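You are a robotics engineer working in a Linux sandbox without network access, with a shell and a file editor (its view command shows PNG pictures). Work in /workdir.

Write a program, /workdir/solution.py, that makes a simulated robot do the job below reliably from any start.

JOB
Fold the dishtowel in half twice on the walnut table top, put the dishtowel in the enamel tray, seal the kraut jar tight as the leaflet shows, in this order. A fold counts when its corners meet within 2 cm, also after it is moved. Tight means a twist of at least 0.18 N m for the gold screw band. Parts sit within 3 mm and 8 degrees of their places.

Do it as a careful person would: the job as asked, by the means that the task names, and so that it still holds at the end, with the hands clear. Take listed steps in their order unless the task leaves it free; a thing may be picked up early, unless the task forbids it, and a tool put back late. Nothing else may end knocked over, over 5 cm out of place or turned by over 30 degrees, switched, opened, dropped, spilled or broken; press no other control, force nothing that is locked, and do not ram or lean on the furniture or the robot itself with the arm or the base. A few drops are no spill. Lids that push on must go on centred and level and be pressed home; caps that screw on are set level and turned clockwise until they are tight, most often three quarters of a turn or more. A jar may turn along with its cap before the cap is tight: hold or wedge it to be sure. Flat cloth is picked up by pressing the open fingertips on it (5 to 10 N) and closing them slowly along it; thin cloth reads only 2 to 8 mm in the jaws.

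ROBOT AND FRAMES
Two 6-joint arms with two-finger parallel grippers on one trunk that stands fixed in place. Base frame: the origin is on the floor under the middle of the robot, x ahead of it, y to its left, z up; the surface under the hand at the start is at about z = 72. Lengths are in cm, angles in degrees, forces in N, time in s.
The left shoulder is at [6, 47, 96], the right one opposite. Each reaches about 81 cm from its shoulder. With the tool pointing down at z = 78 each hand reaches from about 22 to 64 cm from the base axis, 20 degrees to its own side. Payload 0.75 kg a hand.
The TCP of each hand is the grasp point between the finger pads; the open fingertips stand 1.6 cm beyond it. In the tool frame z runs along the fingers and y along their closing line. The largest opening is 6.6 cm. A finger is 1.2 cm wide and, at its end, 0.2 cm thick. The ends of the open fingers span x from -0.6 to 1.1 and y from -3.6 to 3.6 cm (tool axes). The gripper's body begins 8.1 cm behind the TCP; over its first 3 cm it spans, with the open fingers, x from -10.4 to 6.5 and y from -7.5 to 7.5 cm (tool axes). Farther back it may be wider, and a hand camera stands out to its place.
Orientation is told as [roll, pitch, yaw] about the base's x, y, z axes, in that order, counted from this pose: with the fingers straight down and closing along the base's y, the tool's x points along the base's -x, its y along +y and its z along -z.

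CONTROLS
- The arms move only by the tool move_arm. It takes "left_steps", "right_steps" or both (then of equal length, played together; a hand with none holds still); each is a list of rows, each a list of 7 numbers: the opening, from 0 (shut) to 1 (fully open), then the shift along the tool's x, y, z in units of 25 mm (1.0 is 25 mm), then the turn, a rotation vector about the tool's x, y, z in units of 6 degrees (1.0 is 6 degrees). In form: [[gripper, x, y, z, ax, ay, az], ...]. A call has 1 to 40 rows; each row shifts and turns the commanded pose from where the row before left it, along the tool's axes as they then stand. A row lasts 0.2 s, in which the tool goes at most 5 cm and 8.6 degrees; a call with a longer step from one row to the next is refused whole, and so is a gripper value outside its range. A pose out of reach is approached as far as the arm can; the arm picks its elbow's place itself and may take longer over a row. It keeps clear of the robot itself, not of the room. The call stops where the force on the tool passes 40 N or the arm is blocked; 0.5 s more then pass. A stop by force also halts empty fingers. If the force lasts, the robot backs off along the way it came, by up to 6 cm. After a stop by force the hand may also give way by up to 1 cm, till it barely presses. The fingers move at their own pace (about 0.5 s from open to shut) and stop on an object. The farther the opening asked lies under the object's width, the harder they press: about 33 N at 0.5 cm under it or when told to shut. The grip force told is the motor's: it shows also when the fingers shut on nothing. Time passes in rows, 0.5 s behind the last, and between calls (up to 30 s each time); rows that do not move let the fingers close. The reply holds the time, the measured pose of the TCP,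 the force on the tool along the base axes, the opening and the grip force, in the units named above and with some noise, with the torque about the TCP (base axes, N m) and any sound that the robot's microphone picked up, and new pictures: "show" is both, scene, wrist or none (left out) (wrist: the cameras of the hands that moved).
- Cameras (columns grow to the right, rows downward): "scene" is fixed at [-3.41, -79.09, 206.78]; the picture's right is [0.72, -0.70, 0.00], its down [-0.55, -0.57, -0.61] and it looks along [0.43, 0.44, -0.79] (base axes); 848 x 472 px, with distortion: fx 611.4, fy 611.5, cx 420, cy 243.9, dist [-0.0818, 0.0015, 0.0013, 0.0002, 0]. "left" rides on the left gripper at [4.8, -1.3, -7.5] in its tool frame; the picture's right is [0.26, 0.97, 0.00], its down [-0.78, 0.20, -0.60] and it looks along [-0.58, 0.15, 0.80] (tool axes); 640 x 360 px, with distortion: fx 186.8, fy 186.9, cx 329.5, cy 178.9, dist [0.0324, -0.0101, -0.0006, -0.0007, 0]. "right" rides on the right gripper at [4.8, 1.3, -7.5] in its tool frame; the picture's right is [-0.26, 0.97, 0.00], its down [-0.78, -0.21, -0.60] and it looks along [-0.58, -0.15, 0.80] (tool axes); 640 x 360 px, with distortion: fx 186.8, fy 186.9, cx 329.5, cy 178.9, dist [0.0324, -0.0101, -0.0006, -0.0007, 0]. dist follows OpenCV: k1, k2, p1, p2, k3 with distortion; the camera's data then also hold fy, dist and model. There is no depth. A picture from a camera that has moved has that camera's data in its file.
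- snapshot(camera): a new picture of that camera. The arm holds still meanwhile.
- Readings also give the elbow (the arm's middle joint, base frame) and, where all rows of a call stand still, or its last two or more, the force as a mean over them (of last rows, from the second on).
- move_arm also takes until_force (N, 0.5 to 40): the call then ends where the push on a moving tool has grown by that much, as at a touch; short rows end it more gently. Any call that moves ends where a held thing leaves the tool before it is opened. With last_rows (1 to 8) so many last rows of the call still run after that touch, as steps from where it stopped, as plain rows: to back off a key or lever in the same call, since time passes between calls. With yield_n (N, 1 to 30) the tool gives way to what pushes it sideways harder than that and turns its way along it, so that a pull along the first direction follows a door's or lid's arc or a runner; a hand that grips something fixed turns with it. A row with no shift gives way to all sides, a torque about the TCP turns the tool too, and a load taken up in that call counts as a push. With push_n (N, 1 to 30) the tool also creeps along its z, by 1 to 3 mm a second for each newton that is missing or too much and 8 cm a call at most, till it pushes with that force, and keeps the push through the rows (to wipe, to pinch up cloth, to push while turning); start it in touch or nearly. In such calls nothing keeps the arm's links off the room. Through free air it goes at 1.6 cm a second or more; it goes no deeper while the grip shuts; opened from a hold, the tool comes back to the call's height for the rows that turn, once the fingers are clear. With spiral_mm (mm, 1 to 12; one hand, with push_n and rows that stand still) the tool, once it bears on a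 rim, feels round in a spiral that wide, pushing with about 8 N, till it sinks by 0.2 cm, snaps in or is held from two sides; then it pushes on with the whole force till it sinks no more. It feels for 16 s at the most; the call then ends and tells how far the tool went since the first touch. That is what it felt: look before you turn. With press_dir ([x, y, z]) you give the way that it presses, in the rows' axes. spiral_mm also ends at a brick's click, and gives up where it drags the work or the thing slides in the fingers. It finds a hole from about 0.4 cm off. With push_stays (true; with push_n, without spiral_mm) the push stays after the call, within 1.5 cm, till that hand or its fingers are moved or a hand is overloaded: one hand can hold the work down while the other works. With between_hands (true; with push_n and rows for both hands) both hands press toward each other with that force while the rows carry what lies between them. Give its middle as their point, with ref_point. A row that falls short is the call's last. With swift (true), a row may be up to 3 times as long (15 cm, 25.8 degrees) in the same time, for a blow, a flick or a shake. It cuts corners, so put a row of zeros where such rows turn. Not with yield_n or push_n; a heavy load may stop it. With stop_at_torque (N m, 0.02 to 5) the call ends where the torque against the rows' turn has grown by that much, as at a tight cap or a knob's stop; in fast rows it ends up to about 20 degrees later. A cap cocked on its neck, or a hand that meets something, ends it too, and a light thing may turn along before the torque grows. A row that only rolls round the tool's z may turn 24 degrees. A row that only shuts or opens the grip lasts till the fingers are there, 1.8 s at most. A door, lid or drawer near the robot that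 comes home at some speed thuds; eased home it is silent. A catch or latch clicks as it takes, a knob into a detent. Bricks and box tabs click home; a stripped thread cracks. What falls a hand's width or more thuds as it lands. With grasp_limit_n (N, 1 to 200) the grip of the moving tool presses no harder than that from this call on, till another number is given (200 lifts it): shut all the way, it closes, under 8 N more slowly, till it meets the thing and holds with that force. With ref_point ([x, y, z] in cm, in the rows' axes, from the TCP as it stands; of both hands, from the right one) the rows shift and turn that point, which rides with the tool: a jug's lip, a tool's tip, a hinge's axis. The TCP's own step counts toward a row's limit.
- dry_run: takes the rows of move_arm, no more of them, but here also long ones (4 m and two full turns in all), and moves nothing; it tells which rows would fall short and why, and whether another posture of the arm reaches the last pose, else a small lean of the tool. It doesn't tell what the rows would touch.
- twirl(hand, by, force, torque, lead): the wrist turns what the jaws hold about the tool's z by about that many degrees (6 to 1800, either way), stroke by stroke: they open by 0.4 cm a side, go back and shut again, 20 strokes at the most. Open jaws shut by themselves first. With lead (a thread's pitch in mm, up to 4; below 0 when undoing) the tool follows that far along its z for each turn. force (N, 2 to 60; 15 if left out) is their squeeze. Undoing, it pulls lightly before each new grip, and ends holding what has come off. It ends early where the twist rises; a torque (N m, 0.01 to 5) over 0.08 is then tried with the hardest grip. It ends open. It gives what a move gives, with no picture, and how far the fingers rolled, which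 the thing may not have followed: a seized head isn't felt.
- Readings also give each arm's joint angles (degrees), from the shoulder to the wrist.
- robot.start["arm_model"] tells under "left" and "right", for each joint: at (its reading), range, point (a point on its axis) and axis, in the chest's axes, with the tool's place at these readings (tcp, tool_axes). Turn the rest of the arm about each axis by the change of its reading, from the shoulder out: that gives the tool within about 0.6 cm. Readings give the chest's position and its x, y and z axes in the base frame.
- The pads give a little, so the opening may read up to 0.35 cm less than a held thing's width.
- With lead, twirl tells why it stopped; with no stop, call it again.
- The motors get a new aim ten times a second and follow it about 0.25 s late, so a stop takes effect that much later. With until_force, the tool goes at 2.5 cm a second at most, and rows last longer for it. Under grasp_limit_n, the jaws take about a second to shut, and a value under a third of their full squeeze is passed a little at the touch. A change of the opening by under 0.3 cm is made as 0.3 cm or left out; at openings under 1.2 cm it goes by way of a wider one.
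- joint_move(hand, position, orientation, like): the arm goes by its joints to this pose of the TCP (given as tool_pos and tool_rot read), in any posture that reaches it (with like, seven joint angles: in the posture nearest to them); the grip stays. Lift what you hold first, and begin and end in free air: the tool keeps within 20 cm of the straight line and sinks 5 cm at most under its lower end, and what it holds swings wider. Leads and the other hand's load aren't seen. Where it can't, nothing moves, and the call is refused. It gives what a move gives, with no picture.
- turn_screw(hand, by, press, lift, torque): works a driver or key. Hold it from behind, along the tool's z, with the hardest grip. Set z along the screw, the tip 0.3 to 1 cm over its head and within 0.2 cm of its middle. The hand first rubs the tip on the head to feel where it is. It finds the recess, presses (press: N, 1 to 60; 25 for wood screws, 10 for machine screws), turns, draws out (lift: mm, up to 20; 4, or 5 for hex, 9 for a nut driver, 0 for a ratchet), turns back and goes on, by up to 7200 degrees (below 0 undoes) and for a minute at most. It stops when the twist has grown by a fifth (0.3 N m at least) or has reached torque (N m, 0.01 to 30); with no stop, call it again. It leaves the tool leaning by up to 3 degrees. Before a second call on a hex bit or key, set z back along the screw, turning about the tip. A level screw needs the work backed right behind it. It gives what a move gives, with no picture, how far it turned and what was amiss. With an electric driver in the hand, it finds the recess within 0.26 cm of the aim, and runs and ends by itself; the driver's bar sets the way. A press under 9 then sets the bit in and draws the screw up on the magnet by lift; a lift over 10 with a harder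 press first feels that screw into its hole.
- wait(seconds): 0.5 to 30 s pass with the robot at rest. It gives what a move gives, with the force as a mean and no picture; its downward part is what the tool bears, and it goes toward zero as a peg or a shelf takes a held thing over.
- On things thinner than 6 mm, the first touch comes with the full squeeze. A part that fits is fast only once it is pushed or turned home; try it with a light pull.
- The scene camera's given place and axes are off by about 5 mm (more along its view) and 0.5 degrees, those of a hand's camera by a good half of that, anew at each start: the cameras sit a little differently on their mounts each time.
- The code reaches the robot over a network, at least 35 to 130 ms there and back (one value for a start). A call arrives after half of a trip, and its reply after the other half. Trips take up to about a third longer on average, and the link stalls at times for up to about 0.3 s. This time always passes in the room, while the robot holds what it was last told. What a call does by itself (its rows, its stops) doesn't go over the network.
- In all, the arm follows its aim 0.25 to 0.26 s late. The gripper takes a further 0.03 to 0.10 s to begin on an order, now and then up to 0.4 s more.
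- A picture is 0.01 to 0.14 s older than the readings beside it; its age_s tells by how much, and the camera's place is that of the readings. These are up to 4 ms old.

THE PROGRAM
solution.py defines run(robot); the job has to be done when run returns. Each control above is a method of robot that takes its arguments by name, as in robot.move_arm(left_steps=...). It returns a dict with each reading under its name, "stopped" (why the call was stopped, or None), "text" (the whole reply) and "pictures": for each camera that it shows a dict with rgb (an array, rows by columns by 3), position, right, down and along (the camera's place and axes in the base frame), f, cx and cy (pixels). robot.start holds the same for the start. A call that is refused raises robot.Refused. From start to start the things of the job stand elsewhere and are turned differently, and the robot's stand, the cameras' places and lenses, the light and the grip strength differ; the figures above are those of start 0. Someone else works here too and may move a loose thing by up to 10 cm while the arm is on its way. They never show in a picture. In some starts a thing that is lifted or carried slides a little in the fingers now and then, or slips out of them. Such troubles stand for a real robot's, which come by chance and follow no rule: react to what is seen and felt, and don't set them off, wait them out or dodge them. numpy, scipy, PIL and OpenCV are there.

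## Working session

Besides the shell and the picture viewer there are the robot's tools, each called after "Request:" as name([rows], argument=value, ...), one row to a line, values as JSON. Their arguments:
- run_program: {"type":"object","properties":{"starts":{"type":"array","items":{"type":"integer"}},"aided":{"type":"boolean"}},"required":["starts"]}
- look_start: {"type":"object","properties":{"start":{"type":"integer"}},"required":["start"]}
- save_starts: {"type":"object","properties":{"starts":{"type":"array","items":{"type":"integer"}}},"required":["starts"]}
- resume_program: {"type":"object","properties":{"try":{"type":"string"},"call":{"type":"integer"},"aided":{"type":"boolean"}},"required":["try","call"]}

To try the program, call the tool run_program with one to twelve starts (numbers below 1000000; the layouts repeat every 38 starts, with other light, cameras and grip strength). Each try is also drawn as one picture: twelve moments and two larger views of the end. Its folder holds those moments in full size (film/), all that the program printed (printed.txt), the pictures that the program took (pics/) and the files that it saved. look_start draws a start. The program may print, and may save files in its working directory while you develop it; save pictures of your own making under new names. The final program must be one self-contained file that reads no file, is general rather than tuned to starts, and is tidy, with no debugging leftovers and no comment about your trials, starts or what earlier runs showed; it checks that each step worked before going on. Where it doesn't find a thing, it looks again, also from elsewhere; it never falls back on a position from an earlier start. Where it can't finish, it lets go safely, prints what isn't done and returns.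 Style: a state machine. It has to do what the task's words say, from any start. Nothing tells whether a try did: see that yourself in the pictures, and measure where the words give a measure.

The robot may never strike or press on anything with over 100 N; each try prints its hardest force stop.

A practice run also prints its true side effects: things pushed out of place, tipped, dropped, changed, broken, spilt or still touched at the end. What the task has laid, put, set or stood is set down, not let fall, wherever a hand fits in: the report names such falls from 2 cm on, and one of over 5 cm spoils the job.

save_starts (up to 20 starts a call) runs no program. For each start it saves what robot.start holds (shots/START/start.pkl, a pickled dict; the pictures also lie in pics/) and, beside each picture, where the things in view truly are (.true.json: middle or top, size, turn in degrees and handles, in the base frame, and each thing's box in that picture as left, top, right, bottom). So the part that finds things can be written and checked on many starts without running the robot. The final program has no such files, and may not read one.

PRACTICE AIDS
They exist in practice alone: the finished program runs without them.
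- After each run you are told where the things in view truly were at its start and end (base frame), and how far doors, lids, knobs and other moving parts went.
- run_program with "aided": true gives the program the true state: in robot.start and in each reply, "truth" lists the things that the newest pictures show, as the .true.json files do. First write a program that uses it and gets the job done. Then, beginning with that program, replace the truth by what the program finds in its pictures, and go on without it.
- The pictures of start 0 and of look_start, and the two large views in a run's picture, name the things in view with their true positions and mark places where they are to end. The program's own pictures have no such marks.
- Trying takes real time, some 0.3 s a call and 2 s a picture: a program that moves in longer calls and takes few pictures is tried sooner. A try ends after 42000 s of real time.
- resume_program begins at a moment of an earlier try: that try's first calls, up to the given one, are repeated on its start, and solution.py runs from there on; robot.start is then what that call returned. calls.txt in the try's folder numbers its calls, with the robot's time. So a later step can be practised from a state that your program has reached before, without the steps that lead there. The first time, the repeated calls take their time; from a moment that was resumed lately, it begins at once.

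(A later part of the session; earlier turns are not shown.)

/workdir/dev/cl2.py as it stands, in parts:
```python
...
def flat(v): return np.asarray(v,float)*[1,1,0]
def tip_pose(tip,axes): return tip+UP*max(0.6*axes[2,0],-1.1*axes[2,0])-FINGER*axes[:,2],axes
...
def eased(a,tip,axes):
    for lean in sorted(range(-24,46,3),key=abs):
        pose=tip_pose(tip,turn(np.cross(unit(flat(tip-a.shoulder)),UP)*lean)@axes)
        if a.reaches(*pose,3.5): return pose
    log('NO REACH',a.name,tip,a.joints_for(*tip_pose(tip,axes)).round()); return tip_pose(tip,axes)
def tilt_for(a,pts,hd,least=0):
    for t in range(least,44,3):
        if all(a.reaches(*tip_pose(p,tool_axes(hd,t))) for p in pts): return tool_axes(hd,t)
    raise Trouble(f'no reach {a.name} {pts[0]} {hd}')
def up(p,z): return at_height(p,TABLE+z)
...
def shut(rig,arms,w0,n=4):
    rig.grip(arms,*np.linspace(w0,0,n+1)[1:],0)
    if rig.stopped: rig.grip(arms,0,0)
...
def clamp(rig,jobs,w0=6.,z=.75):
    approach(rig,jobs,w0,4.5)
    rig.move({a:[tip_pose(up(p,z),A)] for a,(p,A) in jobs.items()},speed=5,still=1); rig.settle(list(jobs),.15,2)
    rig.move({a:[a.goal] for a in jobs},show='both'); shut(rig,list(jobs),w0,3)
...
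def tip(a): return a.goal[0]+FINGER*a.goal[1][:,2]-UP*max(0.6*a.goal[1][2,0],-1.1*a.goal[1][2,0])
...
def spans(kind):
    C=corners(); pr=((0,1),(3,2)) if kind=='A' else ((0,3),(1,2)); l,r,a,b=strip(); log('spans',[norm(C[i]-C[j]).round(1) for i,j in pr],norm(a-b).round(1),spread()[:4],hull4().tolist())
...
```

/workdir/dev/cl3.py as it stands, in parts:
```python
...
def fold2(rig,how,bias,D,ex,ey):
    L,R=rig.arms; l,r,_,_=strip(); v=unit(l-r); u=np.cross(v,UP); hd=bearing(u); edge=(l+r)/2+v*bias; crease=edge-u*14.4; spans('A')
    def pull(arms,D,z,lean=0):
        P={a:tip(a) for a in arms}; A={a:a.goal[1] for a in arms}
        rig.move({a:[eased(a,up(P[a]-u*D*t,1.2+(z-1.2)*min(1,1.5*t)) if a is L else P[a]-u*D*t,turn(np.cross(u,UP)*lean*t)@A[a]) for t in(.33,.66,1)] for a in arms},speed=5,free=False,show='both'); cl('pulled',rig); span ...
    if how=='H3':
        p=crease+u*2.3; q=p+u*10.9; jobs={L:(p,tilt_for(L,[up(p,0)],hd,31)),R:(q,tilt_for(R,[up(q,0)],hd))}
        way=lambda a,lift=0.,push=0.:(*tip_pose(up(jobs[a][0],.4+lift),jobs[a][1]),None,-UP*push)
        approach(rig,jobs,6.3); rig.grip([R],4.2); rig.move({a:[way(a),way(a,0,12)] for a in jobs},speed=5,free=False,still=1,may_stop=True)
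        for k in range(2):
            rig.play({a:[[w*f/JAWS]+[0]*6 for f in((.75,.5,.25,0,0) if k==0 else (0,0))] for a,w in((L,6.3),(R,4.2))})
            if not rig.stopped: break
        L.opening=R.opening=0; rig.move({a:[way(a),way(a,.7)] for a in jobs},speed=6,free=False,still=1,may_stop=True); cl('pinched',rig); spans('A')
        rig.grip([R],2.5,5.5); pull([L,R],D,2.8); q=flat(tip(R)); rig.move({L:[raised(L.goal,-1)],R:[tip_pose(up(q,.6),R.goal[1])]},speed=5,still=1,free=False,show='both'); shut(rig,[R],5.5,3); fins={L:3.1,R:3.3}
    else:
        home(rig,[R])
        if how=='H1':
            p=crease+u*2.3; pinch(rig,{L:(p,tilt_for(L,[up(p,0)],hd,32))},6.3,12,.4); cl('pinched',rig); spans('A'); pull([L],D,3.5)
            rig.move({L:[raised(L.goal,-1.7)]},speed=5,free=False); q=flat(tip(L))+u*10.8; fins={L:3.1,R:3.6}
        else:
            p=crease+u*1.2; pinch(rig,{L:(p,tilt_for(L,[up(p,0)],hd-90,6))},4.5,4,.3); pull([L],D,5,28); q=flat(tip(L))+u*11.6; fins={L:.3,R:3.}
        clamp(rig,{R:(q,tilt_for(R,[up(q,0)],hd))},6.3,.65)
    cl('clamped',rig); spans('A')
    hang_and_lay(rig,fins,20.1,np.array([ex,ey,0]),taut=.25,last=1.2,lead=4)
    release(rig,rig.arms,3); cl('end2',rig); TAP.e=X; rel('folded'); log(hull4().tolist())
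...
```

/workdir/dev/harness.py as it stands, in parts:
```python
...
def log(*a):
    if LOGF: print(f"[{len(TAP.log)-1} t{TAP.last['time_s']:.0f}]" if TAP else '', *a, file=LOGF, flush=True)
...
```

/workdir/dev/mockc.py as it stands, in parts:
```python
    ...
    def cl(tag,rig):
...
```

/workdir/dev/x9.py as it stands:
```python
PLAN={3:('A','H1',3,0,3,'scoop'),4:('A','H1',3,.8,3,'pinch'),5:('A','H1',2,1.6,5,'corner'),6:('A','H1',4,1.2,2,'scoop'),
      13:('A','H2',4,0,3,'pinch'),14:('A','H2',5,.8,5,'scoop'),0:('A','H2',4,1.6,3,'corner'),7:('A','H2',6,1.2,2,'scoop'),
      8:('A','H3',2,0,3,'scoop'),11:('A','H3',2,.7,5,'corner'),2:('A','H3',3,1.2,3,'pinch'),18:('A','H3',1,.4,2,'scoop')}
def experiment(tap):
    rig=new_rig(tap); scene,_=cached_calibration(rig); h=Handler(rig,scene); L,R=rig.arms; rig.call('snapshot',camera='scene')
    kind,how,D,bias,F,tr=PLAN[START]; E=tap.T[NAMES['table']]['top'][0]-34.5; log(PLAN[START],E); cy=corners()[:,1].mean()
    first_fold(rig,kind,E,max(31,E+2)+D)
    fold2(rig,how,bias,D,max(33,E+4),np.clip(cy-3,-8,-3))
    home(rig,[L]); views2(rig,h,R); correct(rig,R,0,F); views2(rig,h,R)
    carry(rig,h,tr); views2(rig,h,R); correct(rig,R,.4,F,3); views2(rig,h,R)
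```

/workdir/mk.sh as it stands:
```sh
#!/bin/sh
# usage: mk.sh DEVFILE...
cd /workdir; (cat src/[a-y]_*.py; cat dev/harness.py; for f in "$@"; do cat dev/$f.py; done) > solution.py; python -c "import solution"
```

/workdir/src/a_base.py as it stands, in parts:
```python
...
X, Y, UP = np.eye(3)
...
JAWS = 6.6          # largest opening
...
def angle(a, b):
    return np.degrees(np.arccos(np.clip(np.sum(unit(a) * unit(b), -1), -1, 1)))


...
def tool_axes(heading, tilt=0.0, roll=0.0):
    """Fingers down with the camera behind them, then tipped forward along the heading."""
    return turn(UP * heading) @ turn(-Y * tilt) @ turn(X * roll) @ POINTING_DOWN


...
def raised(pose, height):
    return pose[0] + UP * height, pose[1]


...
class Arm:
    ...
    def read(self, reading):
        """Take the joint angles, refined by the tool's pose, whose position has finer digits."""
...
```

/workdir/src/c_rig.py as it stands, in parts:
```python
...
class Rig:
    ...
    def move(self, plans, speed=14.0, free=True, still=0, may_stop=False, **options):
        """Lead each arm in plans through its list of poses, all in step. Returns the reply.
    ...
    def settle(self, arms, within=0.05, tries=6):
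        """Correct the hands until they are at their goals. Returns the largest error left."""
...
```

```bash
cd /workdir && cat dev/lay.py && cd dev && python lay.py | cut -c1-200
```

```text
import json,glob,numpy as np
def truth(s):
    T={}
    for f in glob.glob(f'/workdir/shots/{s}/pics/*.true.json'):
        d=json.load(open(f))
        for t in (d if isinstance(d,list) else d['things']): T[t['name']]=T.get(t['name'],{})|t
    return T
if __name__=='__main__':
  for s in range(38):
    T=truth(s); t=T['walnut table top']; w=T.get('dishtowel'); g=lambda n:np.round(T[n].get('centre',T[n].get('top'))[:2]).astype(int).tolist()+[round(T[n]['yaw'])] if n in T else None
    
    C=np.array(w['own_corners']); d=(C[0]-C[1]+C[3]-C[2])
    P=[v['centre'][:2] for k,v in T.items() if any(x in k for x in('airlock ','gasket','band','bung','weight')) and 'board' not in k]; P=np.array(P); k=np.argmin(P[:,1]+.0*P[:,0])
    print(s,'tab',round(t['top'][0]-34.5),round(t['top'][1]),'tow',C.mean(0)[:2].round().tolist(),round(np.degrees(np.arctan2(-d[0],d[1]))),'leaf',g('kraut jar leaflet'),'tray',g('enamel tray'),'jar',g('kraut jar')[:2],'part',P[k].round().tolist())
0 tab 30 -3 tow [51.0, -5.0] 0 leaf None tray [62, -42, -114] jar [68, 20] part [51.0, 23.0]
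1 tab 30 -3 tow [51.0, -5.0] 0 leaf None tray [59, -41, -93] jar [65, 22] part [35.0, 14.0]
2 tab 24 -8 tow [44.0, -9.0] -3 leaf None tray [51, -46, -73] jar [62, 20] part [45.0, 16.0]
3 tab 24 2 tow [46.0, 0.0] 0 leaf None tray [51, -34, -96] jar [51, 30] part [62.0, 26.0]
4 tab 24 2 tow [46.0, 0.0] 0 leaf None tray [53, -38, -89] jar [57, 26] part [35.0, 26.0]
5 tab 24 2 tow [44.0, 0.0] 3 leaf [76, 0, -83] tray None jar [53, 33] part [41.0, 24.0]
6 tab 24 -3 tow [46.0, -6.0] 3 leaf None tray [44, -44, -79] jar [60, 21] part [49.0, 20.0]
7 tab 24 2 tow [43.0, 1.0] -1 leaf None tray [50, -39, -117] jar [49, 30] part [28.0, 26.0]
8 tab 24 -8 tow [49.0, -11.0] 0 leaf None tray [54, -47, -83] jar [62, 20] part [46.0, 12.0]
9 tab 24 2 tow [46.0, 0.0] 0 leaf None tray [54, -39, -70] jar [59, 26] part [37.0, 18.0]
10 tab 24 -8 tow [46.0, -10.0] 0 leaf None tray [50, -49, -66] jar [44, 17] part [31.0, 18.0]
11 tab 20 -3 tow [41.0, -5.0] 0 leaf [74, -1, -94] tray [53, -42, -64] jar [50, 23] part [33.0, 16.0]
12 tab 20 7 tow [41.0, 5.0] 0 leaf [67, 16, -91] tray [45, -34, -120] jar [49, 31] part [38.0, 32.0]
13 tab 20 -3 tow [41.0, -5.0] 0 leaf None tray None jar [50, 21] part [42.0, 16.0]
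14 tab 24 2 tow [47.0, -1.0] 0 leaf None tray [54, -38, -117] jar [50, 29] part [38.0, 24.0]
15 tab 30 -8 tow [51.0, -10.0] 0 leaf None tray None jar [58, 15] part [47.0, 14.0]
16 tab 24 2 tow [48.0, -1.0] 0 leaf None tray None jar [55, 28] part [32.0, 25.0]
17 tab 24 2 tow [47.0, 0.0] -2 leaf [76, 4, -94] tray None jar [57, 26] part [46.0, 24.0]
18 tab 30 7 tow [53.0, 4.0] -2 leaf None tray [61, -35, -111] jar [60, 36] part [72.0, 32.0]
19 tab 24 2 tow [46.0, 0.0] 0 leaf [75, 16, -97] tray [45, -38, -113] jar [56, 26] part [32.0, 22.0]
20 tab 24 7 tow [46.0, 5.0] 0 leaf None tray [46, -32, -106] jar [59, 31] part [46.0, 31.0]
21 tab 20 -3 tow [37.0, -4.0] -4 leaf [75, 7, -87] tray [48, -38, -94] jar [57, 20] part [48.0, 18.0]
22 tab 30 -3 tow [51.0, -5.0] 0 leaf None tray [46, -42, -101] jar [65, 26] part [44.0, 13.0]
23 tab 24 2 tow [42.0, -0.0] 1 leaf [77, 2, -84] tray [47, -37, -83] jar [59, 28] part [26.0, 24.0]
24 tab 30 2 tow [51.0, 0.0] 0 leaf None tray None jar [57, 29] part [42.0, 26.0]
25 tab 24 2 tow [43.0, -1.0] 0 leaf None tray [54, -38, -100] jar [57, 26] part [39.0, 25.0]
26 tab 24 -8 tow [46.0, -10.0] 0 leaf None tray [53, -46, -88] jar [52, 22] part [35.0, 12.0]
27 tab 24 -8 tow [46.0, -10.0] 0 leaf None tray [56, -48, -69] jar [61, 22] part [56.0, 12.0]
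28 tab 30 -3 tow [51.0, -5.0] 0 leaf None tray [62, -43, -120] jar [65, 25] part [52.0, 19.0]
29 tab 20 7 tow [41.0, 5.0] 0 leaf [75, 8, -93] tray [51, -31, -100] jar [57, 34] part [34.0, 18.0]
30 tab 24 2 tow [46.0, 0.0] 0 leaf None tray [42, -37, -108] jar [53, 25] part [41.0, 22.0]
31 tab 20 -3 tow [46.0, -5.0] 3 leaf None tray [50, -42, -109] jar [49, 20] part [59.0, 14.0]
32 tab 24 -8 tow [46.0, -10.0] 0 leaf None tray [54, -48, -115] jar [60, 20] part [52.0, 9.0]
33 tab 24 2 tow [50.0, -1.0] -2 leaf None tray [59, -36, -113] jar [55, 26] part [65.0, 22.0]
34 tab 30 -8 tow [51.0, -10.0] 0 leaf None tray None jar [60, 23] part [41.0, 16.0]
35 tab 24 -8 tow [42.0, -10.0] 1 leaf None tray [42, -46, -80] jar [54, 16] part [32.0, 13.0]
36 tab 24 2 tow [41.0, -1.0] -1 leaf [76, -2, -91] tray [55, -40, -87] jar [58, 26] part [38.0, 26.0]
37 tab 24 7 tow [46.0, 5.0] 0 leaf None tray [54, -29, -83] jar [60, 36] part [43.0, 24.0]
```

```bash
cd /workdir && python - <<'E'
s=open('dev/cl3.py').read()
s=s.replace("""            rig.move({L:[raised(L.goal,-1.7)]},speed=5,free=False); q=flat(tip(L))+u*10.8; fins={L:3.1,R:3.6}""","""            q=flat(tip(L))+u*10.8; fins={L:3.1,R:3.6}""")
s=s.replace("""tilt_for(L,[up(p,0)],hd,32))},6.3,12,.4); cl('pinched',rig); spans('A'); pull([L],D,3.5)""","""tilt_for(L,[up(p,0)],hd,28))},6.3,12,.4); cl('pinched',rig); spans('A'); pull([L],D,3.5,9)""")
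s=s.replace("pull([L],D,5,28)","pull([L],D,5,33)")
s=s.replace("""        clamp(rig,{R:(q,tilt_for(R,[up(q,0)],hd))},6.3,.65)""","""        A=eased(R,up(q,.6),tool_axes(hd))[1]; z=.6+3*abs(A[2,1]); log('far lean',angle(A[:,2],-UP).round())
        rig.move({R:[eased(R,up(q-v*14,9),A),eased(R,up(q-v*7,4.8),A),tip_pose(up(q,4.5),A)]},speed=16,still=1); rig.settle([R],.2,2)
        rig.move({R:[tip_pose(up(q,z),A)]},speed=5,still=1); rig.settle([R],.15,2); rig.move({a:[a.goal] for a in rig.arms},show='both'); shut(rig,[R],JAWS,3)""")
s=s.replace("np.clip(cy-3,-8,-3)","ey")
open('dev/cl3.py','w').write(s)
s=open('dev/x9.py').read()
s=s.replace("11:('A','H3',2,.7,5,'corner'),2:('A','H3',3,1.2,3,'pinch'),18:('A','H3',1,.4,2,'scoop')","11:('A','H3',2,.7,5,'corner'),2:('A','H3',3,1.2,3,'pinch'),18:('A','H1',3,.4,3,'scoop')").replace("np.clip(cy-3,-8,-3)","np.clip(cy-5,-8,-1)")
open('dev/x9.py','w').write(s)
E
./mk.sh cl2 cl3 x9 && cd dev && OMP_NUM_THREADS=1 python mockc.py "[3,4,5,6,13,14,0,7,8,11,2,18]"
```

```text
3 ('A', 'H1', 3, 0, 3, 'scoop') ok t160 gap (2.5, 23, [([39.2, 2.0, 80.3], 37), ([39.4, -10.0, 81.7], 12)], [6.7, 3.2, -10.5]) bad 0 [] noreach 0
4 ('A', 'H1', 3, 0.8, 3, 'pinch') ok t159 gap (2.4, 23, [([39.2, 2.0, 80.3], 37), ([39.3, -9.9, 81.7], 14)], [6.7, 3.2, -10.5]) bad 0 [] noreach 0
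5 ('A', 'H1', 2, 1.6, 5, 'corner') ok t166 gap (1.9, 17, [([30.3, 0.1, 77.1], 37), ([42.3, -0.2, 79.3], 7)], [6.7, 3.2, -10.5]) bad 0 [] noreach 0
6 ('A', 'H1', 4, 1.2, 2, 'scoop') ok t161 gap (3.2, 22, [([42.8, 1.7, 93.7], 41), ([46.3, -10.1, 95.1], 14)], [6.7, 3.2, -10.5]) bad 0 [] noreach 0
13 ('A', 'H2', 4, 0, 3, 'pinch') ok t162 gap (1.4, 23, [([39.9, -1.4, 83.9], 35), ([39.3, -14.1, 78.9], 8)], [6.7, 3.2, -6.4]) bad 0 [] noreach 1
14 ('A', 'H2', 5, 0.8, 5, 'scoop') ok t165 gap (1.2, 23, [([39.9, 0.4, 83.8], 34), ([39.3, -12.2, 79.1], 10)], [6.7, 3.2, -6.4]) bad 0 [] noreach 0
0 ('A', 'H2', 4, 1.6, 3, 'corner') ok t169 gap (1.1, 20, [([30.0, -1.5, 79.2], 34), ([42.5, -1.2, 75.6], 7)], [6.7, -1.6, -6.4]) bad 0 [] noreach 2
7 ('A', 'H2', 6, 1.2, 2, 'scoop') ok t163 gap (1.0, 23, [([39.9, 2.1, 83.7], 33), ([39.3, -10.4, 79.3], 13)], [6.7, 0.0, -6.4]) bad 0 [] noreach 0
8 ('A', 'H3', 2, 0, 3, 'scoop') ok t158 gap (1.5, 13, [([31.7, -6.3, 70.8], 29), ([43.3, -8.7, 71.2], 3)], [6.7, -1.6, -10.5]) bad 0 [] noreach 0
11 ('A', 'H3', 2, 0.7, 5, 'corner') ok t163 gap (1.4, 21, [([51.7, -0.3, 93.1], 37), ([51.8, -12.8, 95.6], 18)], [6.7, 1.6, -10.5]) bad 0 [] noreach 0
2 ('A', 'H3', 3, 1.2, 3, 'pinch') ok t155 gap (2.0, 13, [([32.7, -3.5, 71.0], 29), ([44.3, -5.9, 71.0], 3)], [6.7, -1.6, -10.5]) bad 0 [] noreach 0
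18 ('A', 'H1', 3, 0.4, 3, 'scoop') ok t173 gap (1.8, 23, [([39.6, 5.8, 80.3], 37), ([39.6, -5.9, 81.9], 22)], [6.7, 3.2, -10.5]) bad 0 [] noreach 0
```

```bash
cd /workdir && grep -h -B1 "NO REACH" /tmp/mock13.txt /tmp/mock0.txt | cut -c1-200
```

```text
[20 t42] spans [np.float64(36.0), np.float64(36.0)] 36.0 [ 0.  0. 36. 36.] [[43.5, 15.0, 72.1], [43.5, -21.0, 72.1], [29.5, -21.0, 72.1], [29.5, 15.0, 72.1]]
[21 t45] NO REACH left [56.45 -1.95 94.8 ] [  38.   69.   -0.   20.   85. -145.]
--
[20 t40] spans [np.float64(36.0), np.float64(36.0)] 36.0 [ 0.  0. 36. 36.] [[44.0, 15.0, 72.1], [44.0, -21.0, 72.1], [30.0, -21.0, 72.1], [30.0, 15.0, 72.1]]
[21 t43] NO REACH left [56.95 -1.95 94.8 ] [  38.   69.   -0.   20.   85. -145.]
[22 t49] high [array([54.,  1., 95.]), array([ 56., -14.,  94.])]
[22 t49] NO REACH left [56.95 -1.95 94.  ] [  38.   70.    0.   20.   84. -146.]
```

Request:
run_program(starts=[3,4,5,6,13,14,0,7,8,11,2,18], aided=true)

```text
start 3: the program ran to its end; ended at 152 s after 51 calls; force stops 0; side effects: none; picture: runs/025_start3/film.png
truly, at the start (base frame, cm): dishtowel middle [45.9, -0.1, 72.1], its own corners [[30.7, 20.8, 72.1], [30.7, -19.4, 72.1], [60.5, -20.4, 72.1], [60.4, 19.9, 72.1]], 100% lying open; walnut table top top [59.0, 2.0, 72.0], turned -90.0 degrees; enamel tray top [50.7, -34.0, 72.4], turned -96.0 degrees; kraut jar middle [51.0, 30.5, 77.7], turned 166.0 degrees; stoneware pickle weight middle [61.9, 26.5, 73.0], turned 3.0 degrees; orange jar gasket middle [57.7, 45.5, 74.4], turned -96.0 degrees; white airlock lid middle [37.8, 30.6, 73.0], turned 128.0 degrees; black rubber bung middle [65.6, 43.7, 72.9], turned 84.0 degrees; clear airlock chamber middle [51.9, 51.9, 74.5], turned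 129.0 degrees; green airlock bell middle [69.7, 31.0, 73.5], turned -70.0 degrees; gold screw band middle [33.9, 46.8, 72.9], turned -153.0 degrees; red airlock cap middle [29.0, 31.0, 72.8], turned -39.0 degrees; airlock parts board middle [51.7, 46.2, 73.5], turned -96.0 degrees; enamel tray middle [50.7, -34.0, 73.2], turned -96.0 degrees
truly, at the end (base frame, cm): dishtowel middle [49.0, -32.9, 73.6], its own corners [[61.4, -36.1, 72.5], [56.8, -37.3, 72.5], [55.1, -41.8, 72.5], [60.0, -37.6, 72.5]], 29% lying open; walnut table top top [59.0, 2.0, 72.0], turned -90.0 degrees; enamel tray top [50.7, -34.0, 72.4], turned -96.0 degrees; kraut jar middle [51.0, 30.5, 77.7], turned 166.0 degrees; stoneware pickle weight middle [61.9, 26.5, 73.0], turned 3.0 degrees; orange jar gasket middle [57.7, 45.5, 74.4], turned -96.0 degrees; white airlock lid middle [37.8, 30.6, 73.0], turned 128.0 degrees; black rubber bung middle [65.6, 43.7, 72.9], turned 84.0 degrees; clear airlock chamber middle [51.9, 51.9, 74.5], turned 129.0 degrees; green airlock bell middle [69.7, 31.0, 73.5], turned -70.0 degrees; gold screw band middle [33.9, 46.8, 72.9], turned -153.0 degrees; red airlock cap middle [29.0, 31.0, 72.8], turned -39.0 degrees; enamel tray middle [50.7, -34.0, 73.2], turned -96.0 degrees; airlock parts board middle [51.7, 46.2, 73.5], turned -96.0 degrees

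start 4: the program ran to its end; ended at 182 s after 70 calls; force stops 0; side effects: none; picture: runs/025_start4/film.png
truly, at the start (base frame, cm): dishtowel middle [45.9, -0.1, 72.1], its own corners [[30.7, 20.8, 72.1], [30.7, -19.4, 72.1], [60.5, -20.4, 72.1], [60.4, 19.9, 72.1]], 100% lying open; walnut table top top [59.0, 2.0, 72.0], turned -90.0 degrees; enamel tray top [53.2, -38.2, 72.4], turned -89.0 degrees; kraut jar middle [56.6, 25.5, 77.7], turned -81.0 degrees; stoneware pickle weight middle [52.5, 33.8, 73.0], turned -3.0 degrees; orange jar gasket middle [54.8, 43.5, 74.4], turned -103.0 degrees; white airlock lid middle [45.5, 31.3, 73.0], turned -146.0 degrees; black rubber bung middle [62.1, 48.4, 72.9], turned -80.0 degrees; clear airlock chamber middle [25.9, 31.7, 74.5], turned 35.0 degrees; green airlock bell middle [66.7, 26.1, 73.5], turned 24.0 degrees; gold screw band middle [35.3, 25.6, 72.9], turned -27.0 degrees; red airlock cap middle [34.6, 40.8, 72.8], turned 49.0 degrees; airlock parts board middle [49.0, 44.8, 73.5], turned -103.0 degrees
truly, at the end (base frame, cm): dishtowel middle [52.3, -38.0, 73.3], its own corners [[62.7, -44.0, 72.5], [60.7, -44.6, 72.5], [53.9, -41.7, 72.5], [59.2, -45.3, 73.6]], 25% lying open; walnut table top top [59.0, 2.0, 72.0], turned -90.0 degrees; enamel tray top [53.2, -38.2, 72.4], turned -89.0 degrees; kraut jar middle [56.6, 25.5, 77.7], turned -81.0 degrees; stoneware pickle weight middle [52.5, 33.8, 73.0], turned -3.0 degrees; orange jar gasket middle [54.8, 43.5, 74.4], turned -103.0 degrees; white airlock lid middle [45.5, 31.3, 73.0], turned -146.0 degrees; black rubber bung middle [62.1, 48.4, 72.9], turned -80.0 degrees; clear airlock chamber middle [25.9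, 31.7, 74.5], turned 35.0 degrees; green airlock bell middle [66.7, 26.1, 73.5], turned 24.0 degrees; gold screw band middle [35.3, 25.6, 72.9], turned -27.0 degrees; red airlock cap middle [34.6, 40.8, 72.8], turned 49.0 degrees; enamel tray middle [53.2, -38.2, 73.2], turned -89.0 degrees; airlock parts board middle [49.0, 44.8, 73.5], turned -103.0 degrees

start 5: the program ran to its end; ended at 160 s after 52 calls; force stops 0; side effects: none; picture: runs/025_start5/film.png
truly, at the start (base frame, cm): dishtowel middle [44.2, -0.2, 72.1], its own corners [[28.0, 20.0, 72.1], [29.8, -20.1, 72.1], [59.5, -19.8, 72.1], [57.7, 20.4, 72.1]], 100% lying open; walnut table top top [59.0, 2.0, 72.0], turned -90.0 degrees; kraut jar middle [52.9, 33.0, 77.7], turned -90.0 degrees; stoneware pickle weight middle [45.3, 54.7, 73.0], turned -55.0 degrees; orange jar gasket middle [56.5, 43.0, 74.4], turned -90.0 degrees; white airlock lid middle [66.5, 47.4, 73.0], turned -114.0 degrees; black rubber bung middle [51.9, 49.0, 72.9], turned -23.0 degrees; clear airlock chamber middle [37.5, 26.7, 74.5], turned 41.0 degrees; green airlock bell middle [72.1, 30.7, 73.5], turned 37.0 degrees; gold screw band middle [28.6, 36.0, 72.9], turned 167.0 degrees; red airlock cap middle [40.9, 24.5, 72.8], turned 122.0 degrees; airlock parts board middle [50.5, 43.0, 73.5], turned -90.0 degrees; kraut jar leaflet middle [75.6, -0.2, 85.3], turned -83.0 degrees
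truly, at the end (base frame, cm): dishtowel middle [54.3, -37.3, 73.4], its own corners [[66.1, -34.4, 73.5], [68.2, -36.2, 72.5], [65.1, -39.1, 72.5], [60.0, -45.6, 72.5]], 30% lying open; walnut table top top [59.0, 2.0, 72.0], turned -90.0 degrees; enamel tray top [56.0, -38.0, 72.4], turned -95.0 degrees; kraut jar middle [52.9, 33.0, 77.7], turned -90.0 degrees; stoneware pickle weight middle [45.3, 54.7, 73.0], turned -55.0 degrees; orange jar gasket middle [56.5, 43.0, 74.4], turned -90.0 degrees; white airlock lid middle [66.5, 47.4, 73.0], turned -114.0 degrees; black rubber bung middle [51.9, 49.0, 72.9], turned -23.0 degrees; clear airlock chamber middle [37.5, 26.7, 74.5], turned 41.0 degrees; green airlock bell middle [72.1, 30.7, 73.5], turned 37.0 degrees; gold screw band middle [28.6, 36.0, 72.9], turned 167.0 degrees; red airlock cap middle [40.9, 24.5, 72.8], turned 122.0 degrees; enamel tray middle [56.0, -38.0, 73.2], turned -95.0 degrees; airlock parts board middle [50.5, 43.0, 73.5], turned -90.0 degrees; kraut jar leaflet middle [75.6, -0.2, 85.3], turned -83.0 degrees

start 6: the program ran to its end; ended at 150 s after 62 calls; force stops 0; side effects: none; picture: runs/025_start6/film.png
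truly, at the start (base frame, cm): dishtowel middle [46.9, -5.9, 72.1], its own corners [[30.7, 14.3, 72.1], [32.5, -25.8, 72.1], [62.2, -25.6, 72.1], [60.4, 14.6, 72.1]], 100% lying open; walnut table top top [59.0, -3.0, 72.0], turned -90.0 degrees; enamel tray top [43.9, -43.5, 72.4], turned -79.0 degrees; kraut jar middle [60.3, 21.4, 77.7], turned -77.0 degrees; stoneware pickle weight middle [38.5, 21.3, 73.0], turned -180.0 degrees; orange jar gasket middle [56.0, 38.3, 74.4], turned -87.0 degrees; white airlock lid middle [49.0, 20.5, 73.0], turned -34.0 degrees; black rubber bung middle [44.9, 28.9, 72.9], turned 150.0 degrees; clear airlock chamber middle [33.4, 28.0, 74.5], turned -162.0 degrees; green airlock bell middle [51.1, 46.0, 73.5], turned 124.0 degrees; gold screw band middle [31.7, 35.8, 72.9], turned 151.0 degrees; red airlock cap middle [64.4, 34.2, 72.8], turned 137.0 degrees; airlock parts board middle [50.0, 38.0, 73.5], turned -87.0 degrees
truly, at the end (base frame, cm): dishtowel middle [35.0, -15.9, 72.6], its own corners [[35.6, -27.0, 72.4], [32.0, -27.2, 72.3], [31.2, -28.1, 72.1], [32.4, -26.7, 72.4]], 29% lying open; walnut table top top [59.0, -3.0, 72.0], turned -90.0 degrees; enamel tray top [43.9, -43.5, 72.4], turned -79.0 degrees; kraut jar middle [60.3, 21.4, 77.7], turned -77.0 degrees; stoneware pickle weight middle [38.5, 21.3, 73.0], turned -180.0 degrees; orange jar gasket middle [56.0, 38.3, 74.4], turned -87.0 degrees; white airlock lid middle [49.0, 20.5, 73.0], turned -34.0 degrees; black rubber bung middle [44.9, 28.9, 72.9], turned 150.0 degrees; clear airlock chamber middle [33.4, 28.0, 74.5], turned -162.0 degrees; green airlock bell middle [51.1, 46.0, 73.5], turned 124.0 degrees; gold screw band middle [31.7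, 35.8, 72.9], turned 151.0 degrees; red airlock cap middle [64.4, 34.2, 72.8], turned 137.0 degrees; enamel tray middle [43.9, -43.5, 73.2], turned -79.0 degrees; airlock parts board middle [50.0, 38.0, 73.5], turned -87.0 degrees
eed=16,still=1); rig.settle([a],.2,2)
    ~~~~~~~~^^^^^^^^^^^^^^^^^^^^^^^^^^^^^^^^^^^^^^^^^^^^^^^^^^
  File "solution.py", line 643, in move
    raise Trouble("a move was cut short: " + self.stopped)
<run_path>.Trouble: a move was cut short: right hand out of reach, approached as far as the arm can

start 13: the program ran to its end; ended at 56 s after 19 calls; force stops 0; side effects: kraut towel is still touched; picture: runs/025_start13/film.png
truly, at the start (base frame, cm): dishtowel middle [41.0, -5.1, 72.1], its own corners [[25.7, 15.8, 72.1], [25.8, -24.4, 72.1], [55.5, -25.4, 72.1], [55.4, 14.9, 72.1]], 100% lying open; walnut table top top [54.0, -3.0, 72.0], turned -90.0 degrees; kraut jar middle [50.3, 21.0, 77.7], turned -96.0 degrees; stoneware pickle weight middle [53.9, 29.7, 73.0], turned -98.0 degrees; orange jar gasket middle [62.3, 44.4, 74.4], turned -69.0 degrees; white airlock lid middle [38.5, 21.5, 73.0], turned -90.0 degrees; black rubber bung middle [42.5, 16.4, 72.9], turned 11.0 degrees; clear airlock chamber middle [36.3, 45.3, 74.5], turned -61.0 degrees; green airlock bell middle [23.6, 38.3, 73.5], turned -63.0 degrees; gold screw band middle [28.8, 21.1, 72.9], turned -162.0 degrees; red airlock cap middle [37.4, 34.6, 72.8], turned -117.0 degrees; airlock parts board middle [56.7, 42.3, 73.5], turned -69.0 degrees
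truly, at the end (base frame, cm): dishtowel middle [36.3, -3.4, 73.1], its own corners [[44.2, 15.5, 72.4], [43.3, -20.9, 72.1], [43.1, -21.4, 72.2], [44.3, 13.3, 72.2]], 47% lying open; walnut table top top [54.0, -3.0, 72.0], turned -90.0 degrees; enamel tray top [46.4, -44.2, 72.4], turned -101.0 degrees; kraut jar middle [50.3, 21.0, 77.7], turned -96.0 degrees; stoneware pickle weight middle [53.9, 29.7, 73.0], turned -98.0 degrees; orange jar gasket middle [62.3, 44.4, 74.4], turned -69.0 degrees; white airlock lid middle [38.5, 21.5, 73.0], turned -90.0 degrees; black rubber bung middle [39.0, 15.7, 72.9], turned -159.0 degrees; clear airlock chamber middle [36.3, 45.3, 74.5], turned -61.0 degrees; green airlock bell middle [23.6, 38.3, 73.5], turned -63.0 degrees; gold screw band middle [28.8, 21.1, 72.9], turned -162.0 degrees; red airlock cap middle [37.4, 34.6, 72.8], turned -117.0 degrees; enamel tray middle [46.4, -44.2, 73.2], turned -101.0 degrees
^^^^^^^^^^^^^^^^^^^^^^^^^^^^^^^^^^^^^^^^^^^^^^^^^^^^^^^^^^^^^^^^^^^^^^^^^^^^^^^^^^^^^^^^^^^^^^^^^^^^^
  File "solution.py", line 643, in move
    raise Trouble("a move was cut short: " + self.stopped)
<run_path>.Trouble: a move was cut short: left hand out of reach, approached as far as the arm can

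start 14: the program ran to its end; ended at 165 s after 66 calls; force stops 0; side effects: none; picture: runs/025_start14/film.png
truly, at the start (base frame, cm): dishtowel middle [47.4, -1.5, 72.1], its own corners [[32.1, 19.4, 72.1], [32.1, -20.8, 72.1], [61.8, -21.8, 72.1], [61.8, 18.4, 72.1]], 100% lying open; walnut table top top [59.0, 2.0, 72.0], turned -90.0 degrees; enamel tray top [54.0, -38.2, 72.4], turned -117.0 degrees; kraut jar middle [50.1, 29.1, 77.7], turned -71.0 degrees; stoneware pickle weight middle [67.7, 33.8, 73.0], turned -110.0 degrees; orange jar gasket middle [56.5, 43.0, 74.4], turned -90.0 degrees; white airlock lid middle [60.8, 32.5, 73.0], turned 98.0 degrees; black rubber bung middle [62.9, 40.4, 72.9], turned -159.0 degrees; clear airlock chamber middle [26.3, 29.6, 74.5], turned 118.0 degrees; green airlock bell middle [36.7, 33.7, 73.5], turned 156.0 degrees; gold screw band middle [55.5, 55.7, 72.9], turned -122.0 degrees; red airlock cap middle [37.7, 24.5, 72.8], turned -49.0 degrees; airlock parts board middle [50.5, 43.0, 73.5], turned -90.0 degrees
truly, at the end (base frame, cm): dishtowel middle [50.2, -37.5, 73.0], its own corners [[51.6, -48.8, 72.5], [49.3, -47.7, 73.0], [49.6, -47.4, 73.7], [49.0, -47.4, 75.1]], 27% lying open; walnut table top top [59.0, 2.0, 72.0], turned -90.0 degrees; enamel tray top [54.0, -38.2, 72.4], turned -117.0 degrees; kraut jar middle [50.1, 29.1, 77.7], turned -71.0 degrees; stoneware pickle weight middle [67.7, 33.8, 73.0], turned -110.0 degrees; orange jar gasket middle [56.5, 43.0, 74.4], turned -90.0 degrees; white airlock lid middle [60.8, 32.5, 73.0], turned 98.0 degrees; black rubber bung middle [62.9, 40.4, 72.9], turned -159.0 degrees; clear airlock chamber middle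 [26.3, 29.6, 74.5], turned 118.0 degrees; green airlock bell middle [36.7, 33.7, 73.5], turned 156.0 degrees; gold screw band middle [55.5, 55.7, 72.9], turned -122.0 degrees; red airlock cap middle [37.7, 24.5, 72.8], turned -49.0 degrees; enamel tray middle [54.0, -38.2, 73.2], turned -117.0 degrees; airlock parts board middle [50.5, 43.0, 73.5], turned -90.0 degrees

start 0: the program ran to its end; ended at 45 s after 20 calls; force stops 0; side effects: kraut towel is still touched; picture: runs/025_start0/film.png
truly, at the start (base frame, cm): dishtowel middle [50.9, -5.1, 72.1], its own corners [[35.7, 15.8, 72.1], [35.7, -24.4, 72.1], [65.5, -25.4, 72.1], [65.4, 14.9, 72.1]], 100% lying open; walnut table top top [64.0, -3.0, 72.0], turned -90.0 degrees; enamel tray top [62.4, -41.7, 72.4], turned -114.0 degrees; kraut jar middle [67.7, 20.4, 77.7], turned 87.0 degrees; stoneware pickle weight middle [48.4, 36.5, 73.0], turned -60.0 degrees; orange jar gasket middle [68.4, 36.6, 74.4], turned -96.0 degrees; white airlock lid middle [50.7, 22.9, 73.0], turned -70.0 degrees; black rubber bung middle [50.1, 29.0, 72.9], turned 98.0 degrees; clear airlock chamber middle [40.1, 34.4, 74.5], turned 155.0 degrees; green airlock bell middle [57.9, 23.4, 73.5], turned -62.0 degrees; gold screw band middle [53.5, 51.2, 72.9], turned 62.0 degrees; red airlock cap middle [41.9, 31.6, 72.8], turned -80.0 degrees
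truly, at the end (base frame, cm): dishtowel middle [36.7, -2.9, 73.1], its own corners [[41.2, 17.8, 72.1], [44.8, -20.8, 72.1], [44.8, -21.4, 72.3], [41.5, 16.0, 72.3]], 48% lying open; walnut table top top [64.0, -3.0, 72.0], turned -90.0 degrees; enamel tray top [62.4, -41.7, 72.4], turned -114.0 degrees; kraut jar middle [67.7, 20.4, 77.7], turned 87.0 degrees; stoneware pickle weight middle [48.4, 36.5, 73.0], turned -60.0 degrees; orange jar gasket middle [68.4, 36.6, 74.4], turned -96.0 degrees; white airlock lid middle [50.7, 22.9, 73.0], turned -70.0 degrees; black rubber bung middle [50.1, 29.0, 72.9], turned 98.0 degrees; clear airlock chamber middle [40.1, 34.4, 74.5], turned 155.0 degrees; green airlock bell middle [57.9, 23.4, 73.5], turned -62.0 degrees; gold screw band middle [53.5, 51.2, 72.9], turned 62.0 degrees; red airlock cap middle [41.9, 31.6, 72.8], turned -80.0 degrees; enamel tray middle [62.4, -41.7, 73.2], turned -114.0 degrees
^^^^^^^^^^^^^^^^^^^^^^^^^^^^^^^^^^^^^^^^^^^^^^^^^^^^^^^^^^^^^^^^^^^^^^^^^^^^^^^^^^^^^^^^^^^^^^^^^^^^^
  File "solution.py", line 643, in move
    raise Trouble("a move was cut short: " + self.stopped)
<run_path>.Trouble: a move was cut short: left hand out of reach, approached as far as the arm can

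start 7: the program ran to its end; ended at 155 s after 51 calls; force stops 0; side effects: none; picture: runs/025_start7/film.png
truly, at the start (base frame, cm): dishtowel middle [43.4, 0.2, 72.1], its own corners [[28.6, 21.4, 72.1], [27.9, -18.8, 72.1], [57.6, -20.4, 72.1], [58.2, 19.9, 72.1]], 100% lying open; walnut table top top [59.0, 2.0, 72.0], turned -90.0 degrees; enamel tray top [50.2, -39.2, 72.4], turned -117.0 degrees; kraut jar middle [49.4, 30.0, 77.7], turned -2.0 degrees; stoneware pickle weight middle [69.2, 40.2, 73.0], turned -7.0 degrees; orange jar gasket middle [56.4, 45.1, 74.4], turned -78.0 degrees; white airlock lid middle [38.8, 27.2, 73.0], turned -108.0 degrees; black rubber bung middle [53.3, 35.7, 73.1], turned 38.0 degrees; clear airlock chamber middle [31.0, 42.7, 74.5], turned 58.0 degrees; green airlock bell middle [27.3, 33.3, 73.5], turned 139.0 degrees; gold screw band middle [28.1, 26.1, 72.9], turned -152.0 degrees; red airlock cap middle [67.7, 29.9, 72.8], turned 64.0 degrees; airlock parts board middle [50.5, 43.9, 73.5], turned -78.0 degrees; enamel tray middle [50.2, -39.2, 73.2], turned -117.0 degrees
truly, at the end (base frame, cm): dishtowel middle [51.2, -37.8, 74.0], its own corners [[65.5, -33.5, 72.1], [46.9, -34.7, 72.5], [54.2, -47.3, 72.5], [54.4, -48.4, 72.5]], 28% lying open; walnut table top top [59.0, 2.0, 72.0], turned -90.0 degrees; enamel tray top [50.2, -39.2, 72.4], turned -117.0 degrees; kraut jar middle [56.7, 28.7, 77.7], turned 10.0 degrees; stoneware pickle weight middle [69.2, 40.2, 73.0], turned -7.0 degrees; orange jar gasket middle [56.4, 45.1, 74.4], turned -78.0 degrees; white airlock lid middle [38.8, 27.2, 73.0], turned -108.0 degrees; black rubber bung middle [53.3, 35.7, 73.1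], turned 38.0 degrees; clear airlock chamber middle [31.0, 42.7, 74.5], turned 58.0 degrees; green airlock bell middle [27.3, 33.3, 73.5], turned 139.0 degrees; gold screw band middle [28.1, 26.1, 72.9], turned -152.0 degrees; red airlock cap middle [67.7, 29.9, 72.8], turned 64.0 degrees; enamel tray middle [50.2, -39.2, 73.2], turned -117.0 degrees; airlock parts board middle [50.5, 43.9, 73.5], turned -78.0 degrees

start 8: the program ran to its end; ended at 126 s after 55 calls; force stops 0; side effects: none; picture: runs/025_start8/film.png
truly, at the start (base frame, cm): dishtowel middle [49.3, -11.0, 72.1], its own corners [[34.2, 10.0, 72.1], [34.0, -30.2, 72.1], [63.7, -31.4, 72.1], [63.9, 8.9, 72.1]], 100% lying open; walnut table top top [59.0, -8.0, 72.0], turned -90.0 degrees; enamel tray top [54.5, -47.2, 72.4], turned -83.0 degrees; kraut jar middle [61.6, 20.3, 77.7], turned -163.0 degrees; stoneware pickle weight middle [46.2, 12.3, 73.0], turned 179.0 degrees; orange jar gasket middle [55.8, 32.6, 74.4], turned -105.0 degrees; white airlock lid middle [42.7, 21.4, 73.0], turned 8.0 degrees; black rubber bung middle [63.4, 37.8, 72.9], turned -95.0 degrees; clear airlock chamber middle [50.7, 22.5, 74.5], turned -55.0 degrees; green airlock bell middle [37.1, 28.3, 73.5], turned 4.0 degrees; gold screw band middle [31.1, 16.8, 72.9], turned 168.0 degrees; red airlock cap middle [28.7, 33.8, 72.8], turned 116.0 degrees; airlock parts board middle [50.0, 34.1, 73.5], turned -105.0 degrees
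truly, at the end (base frame, cm): dishtowel middle [34.4, -7.1, 72.6], its own corners [[42.7, -17.6, 72.1], [39.6, -16.2, 72.2], [39.1, -16.7, 72.1], [39.1, -17.9, 72.6]], 28% lying open; walnut table top top [59.0, -8.0, 72.0], turned -90.0 degrees; enamel tray top [54.5, -47.2, 72.4], turned -83.0 degrees; kraut jar middle [61.6, 20.3, 77.7], turned -163.0 degrees; stoneware pickle weight middle [46.2, 12.3, 73.0], turned 179.0 degrees; orange jar gasket middle [55.8, 32.6, 74.4], turned -105.0 degrees; white airlock lid middle [42.7, 21.4, 73.0], turned 8.0 degrees; black rubber bung middle [63.4, 37.8, 72.9], turned -95.0 degrees; clear airlock chamber middle [50.7, 22.5, 74.5], turned -55.0 degrees; green airlock bell middle [37.1, 28.3, 73.5], turned 4.0 degrees; gold screw band middle [31.1, 16.8, 72.9], turned 168.0 degrees; red airlock cap middle [28.7, 33.8, 72.8], turned 116.0 degrees; airlock parts board middle [50.0, 34.1, 73.5], turned -105.0 degrees
eed=16,still=1); rig.settle([a],.2,2)
    ~~~~~~~~^^^^^^^^^^^^^^^^^^^^^^^^^^^^^^^^^^^^^^^^^^^^^^^^^^
  File "solution.py", line 643, in move
    raise Trouble("a move was cut short: " + self.stopped)
<run_path>.Trouble: a move was cut short: right hand out of reach, approached as far as the arm can

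start 11: the program ran to its end; ended at 158 s after 50 calls; force stops 0; side effects: none; picture: runs/025_start11/film.png
truly, at the start (base frame, cm): dishtowel middle [40.9, -5.1, 72.1], its own corners [[25.7, 15.8, 72.1], [25.7, -24.4, 72.1], [55.5, -25.4, 72.1], [55.4, 14.9, 72.1]], 100% lying open; walnut table top top [54.0, -3.0, 72.0], turned -90.0 degrees; enamel tray top [53.4, -42.0, 72.4], turned -64.0 degrees; kraut jar middle [50.2, 23.0, 77.7], turned -82.0 degrees; stoneware pickle weight middle [34.5, 34.6, 73.0], turned -134.0 degrees; orange jar gasket middle [59.2, 39.2, 74.4], turned -124.0 degrees; white airlock lid middle [30.5, 24.7, 73.0], turned 24.0 degrees; black rubber bung middle [32.7, 16.5, 72.9], turned 171.0 degrees; clear airlock chamber middle [44.3, 17.7, 73.6], turned 1.0 degrees; green airlock bell middle [60.6, 24.2, 73.5], turned -45.0 degrees; gold screw band middle [36.4, 43.7, 72.9], turned 162.0 degrees; red airlock cap middle [37.3, 21.2, 72.8], turned 2.0 degrees; kraut jar leaflet middle [74.2, -0.6, 85.3], turned -94.0 degrees; airlock parts board middle [54.3, 42.5, 73.5], turned -124.0 degrees
truly, at the end (base frame, cm): dishtowel middle [51.7, -42.7, 73.5], its own corners [[62.0, -39.2, 75.4], [60.4, -38.8, 72.5], [61.8, -46.0, 72.5], [61.8, -45.5, 72.5]], 28% lying open; walnut table top top [54.0, -3.0, 72.0], turned -90.0 degrees; enamel tray top [53.4, -42.0, 72.4], turned -64.0 degrees; kraut jar middle [50.2, 23.0, 77.7], turned -82.0 degrees; stoneware pickle weight middle [34.5, 34.6, 73.0], turned -134.0 degrees; orange jar gasket middle [59.2, 39.2, 74.4], turned -124.0 degrees; white airlock lid middle [30.5, 24.7, 73.0], turned 24.0 degrees; black rubber bung middle [37.9,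 15.8, 73.0], turned 60.0 degrees; clear airlock chamber middle [40.5, 17.6, 73.6], turned -179.0 degrees; green airlock bell middle [60.6, 24.2, 73.5], turned -45.0 degrees; gold screw band middle [36.4, 43.7, 72.9], turned 162.0 degrees; red airlock cap middle [37.3, 21.2, 72.8], turned 2.0 degrees; enamel tray middle [53.4, -42.0, 73.2], turned -64.0 degrees; airlock parts board middle [54.3, 42.5, 73.5], turned -124.0 degrees
truly, parts that move: right garden window slides from 0 (shut) to 700 (open) mm: -0 at the start, -0 to -0 on the way, -0 at the end

start 2: the program ran to its end; ended at 50 s after 22 calls; force stops 0; side effects: kraut towel is still touched; picture: runs/025_start2/film.png
truly, at the start (base frame, cm): dishtowel middle [43.9, -9.4, 72.1], its own corners [[29.8, 12.3, 72.1], [27.8, -27.9, 72.1], [57.4, -30.4, 72.1], [59.4, 9.8, 72.1]], 100% lying open; walnut table top top [59.0, -8.0, 72.0], turned -90.0 degrees; enamel tray top [50.6, -46.4, 72.4], turned -73.0 degrees; kraut jar middle [61.9, 19.6, 77.7], turned -152.0 degrees; stoneware pickle weight middle [36.6, 20.6, 73.0], turned -141.0 degrees; orange jar gasket middle [62.1, 35.1, 74.4], turned -114.0 degrees; white airlock lid middle [34.6, 28.0, 73.0], turned 180.0 degrees; black rubber bung middle [44.6, 16.0, 72.9], turned -178.0 degrees; clear airlock chamber middle [61.9, 41.9, 74.5], turned 108.0 degrees; green airlock bell middle [39.9, 37.5, 73.5], turned 55.0 degrees; gold screw band middle [45.7, 24.5, 72.9], turned -113.0 degrees; red airlock cap middle [29.9, 17.8, 72.8], turned -28.0 degrees; airlock parts board middle [56.7, 37.5, 73.5], turned -114.0 degrees
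truly, at the end (base frame, cm): dishtowel middle [37.9, -6.3, 72.9], its own corners [[42.0, 13.1, 72.1], [44.7, -23.7, 72.1], [46.0, -23.6, 72.2], [43.3, 11.0, 72.1]], 45% lying open; walnut table top top [59.0, -8.0, 72.0], turned -90.0 degrees; enamel tray top [50.6, -46.4, 72.4], turned -73.0 degrees; kraut jar middle [61.9, 19.6, 77.7], turned -152.0 degrees; stoneware pickle weight middle [36.6, 20.6, 73.0], turned -141.0 degrees; orange jar gasket middle [62.1, 35.1, 74.4], turned -114.0 degrees; white airlock lid middle [34.6, 28.0, 73.0], turned 180.0 degrees; black rubber bung middle [44.6, 16.0, 72.9], turned -178.0 degrees; clear airlock chamber middle [61.9, 41.9, 74.5], turned 108.0 degrees; green airlock bell middle [39.9, 37.5, 73.5], turned 55.0 degrees; gold screw band middle [45.7, 24.5, 72.9], turned -113.0 degrees; red airlock cap middle [29.9, 17.8, 72.8], turned -28.0 degrees; kraut jar leaflet middle [81.4, 5.7, 85.3], turned -93.0 degrees; enamel tray middle [50.6, -46.4, 73.2], turned -73.0 degrees; airlock parts board middle [56.7, 37.5, 73.5], turned -114.0 degrees
^^^^^^^^^^^^^^^^^^^^^^^^^^^^^^^^^^^^^^^^^^^^^^^^^^^^^^^^^^^^^^^^^^^^^^^^^^^^^^^^^^^^^^^^^^^^^^^^^^^^
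  File "solution.py", line 643, in move
    raise Trouble("a move was cut short: " + self.stopped)
<run_path>.Trouble: a move was cut short: right hand out of reach, approached as far as the arm can

start 18: the program ran to its end; ended at 189 s after 67 calls; force stops 1, the hardest at 40 N; side effects: none; picture: runs/025_start18/film.png
truly, at the start (base frame, cm): dishtowel middle [53.0, 4.2, 72.1], its own corners [[38.5, 25.6, 72.1], [37.2, -14.6, 72.1], [66.8, -16.6, 72.1], [68.1, 23.6, 72.1]], 100% lying open; walnut table top top [64.0, 7.0, 72.0], turned -90.0 degrees; enamel tray top [60.7, -35.1, 72.4], turned -111.0 degrees; kraut jar middle [60.4, 36.0, 77.7], turned -84.0 degrees; stoneware pickle weight middle [65.4, 59.3, 73.0], turned 169.0 degrees; orange jar gasket middle [59.8, 46.7, 74.4], turned -94.0 degrees; white airlock lid middle [50.4, 36.5, 73.0], turned -78.0 degrees; black rubber bung middle [31.6, 41.8, 72.9], turned 166.0 degrees; clear airlock chamber middle [53.1, 46.2, 75.5], turned 167.0 degrees; green airlock bell middle [38.3, 46.1, 73.5], turned 124.0 degrees; gold screw band middle [38.6, 36.2, 72.9], turned -81.0 degrees; red airlock cap middle [72.5, 31.8, 72.8], turned 66.0 degrees; airlock parts board middle [53.8, 47.0, 73.5], turned -94.0 degrees
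truly, at the end (base frame, cm): dishtowel middle [56.4, -34.0, 73.3], its own corners [[54.8, -40.7, 72.5], [52.9, -43.4, 72.8], [51.2, -42.7, 73.8], [56.1, -44.6, 72.5]], 27% lying open; walnut table top top [64.0, 7.0, 72.0], turned -90.0 degrees; enamel tray top [60.7, -35.1, 72.4], turned -111.0 degrees; kraut jar middle [60.4, 36.0, 77.7], turned -84.0 degrees; stoneware pickle weight middle [65.4, 59.3, 73.0], turned 169.0 degrees; orange jar gasket middle [59.8, 46.7, 74.4], turned -94.0 degrees; white airlock lid middle [50.4, 36.5, 73.0], turned -78.0 degrees; black rubber bung middle [31.6, 41.8, 72.9], turned 166.0 degrees; clear airlock chamber middle [53.1, 46.2, 75.5], turned 167.0 degrees; green airlock bell middle [38.3, 46.1, 73.5], turned 124.0 degrees; gold screw band middle [38.6, 36.2, 72.9], turned -81.0 degrees; red airlock cap middle [72.5, 31.8, 72.8], turned 66.0 degrees; enamel tray middle [60.7, -35.1, 73.2], turned -111.0 degrees; airlock parts board middle [53.8, 47.0, 73.5], turned -94.0 degrees
```

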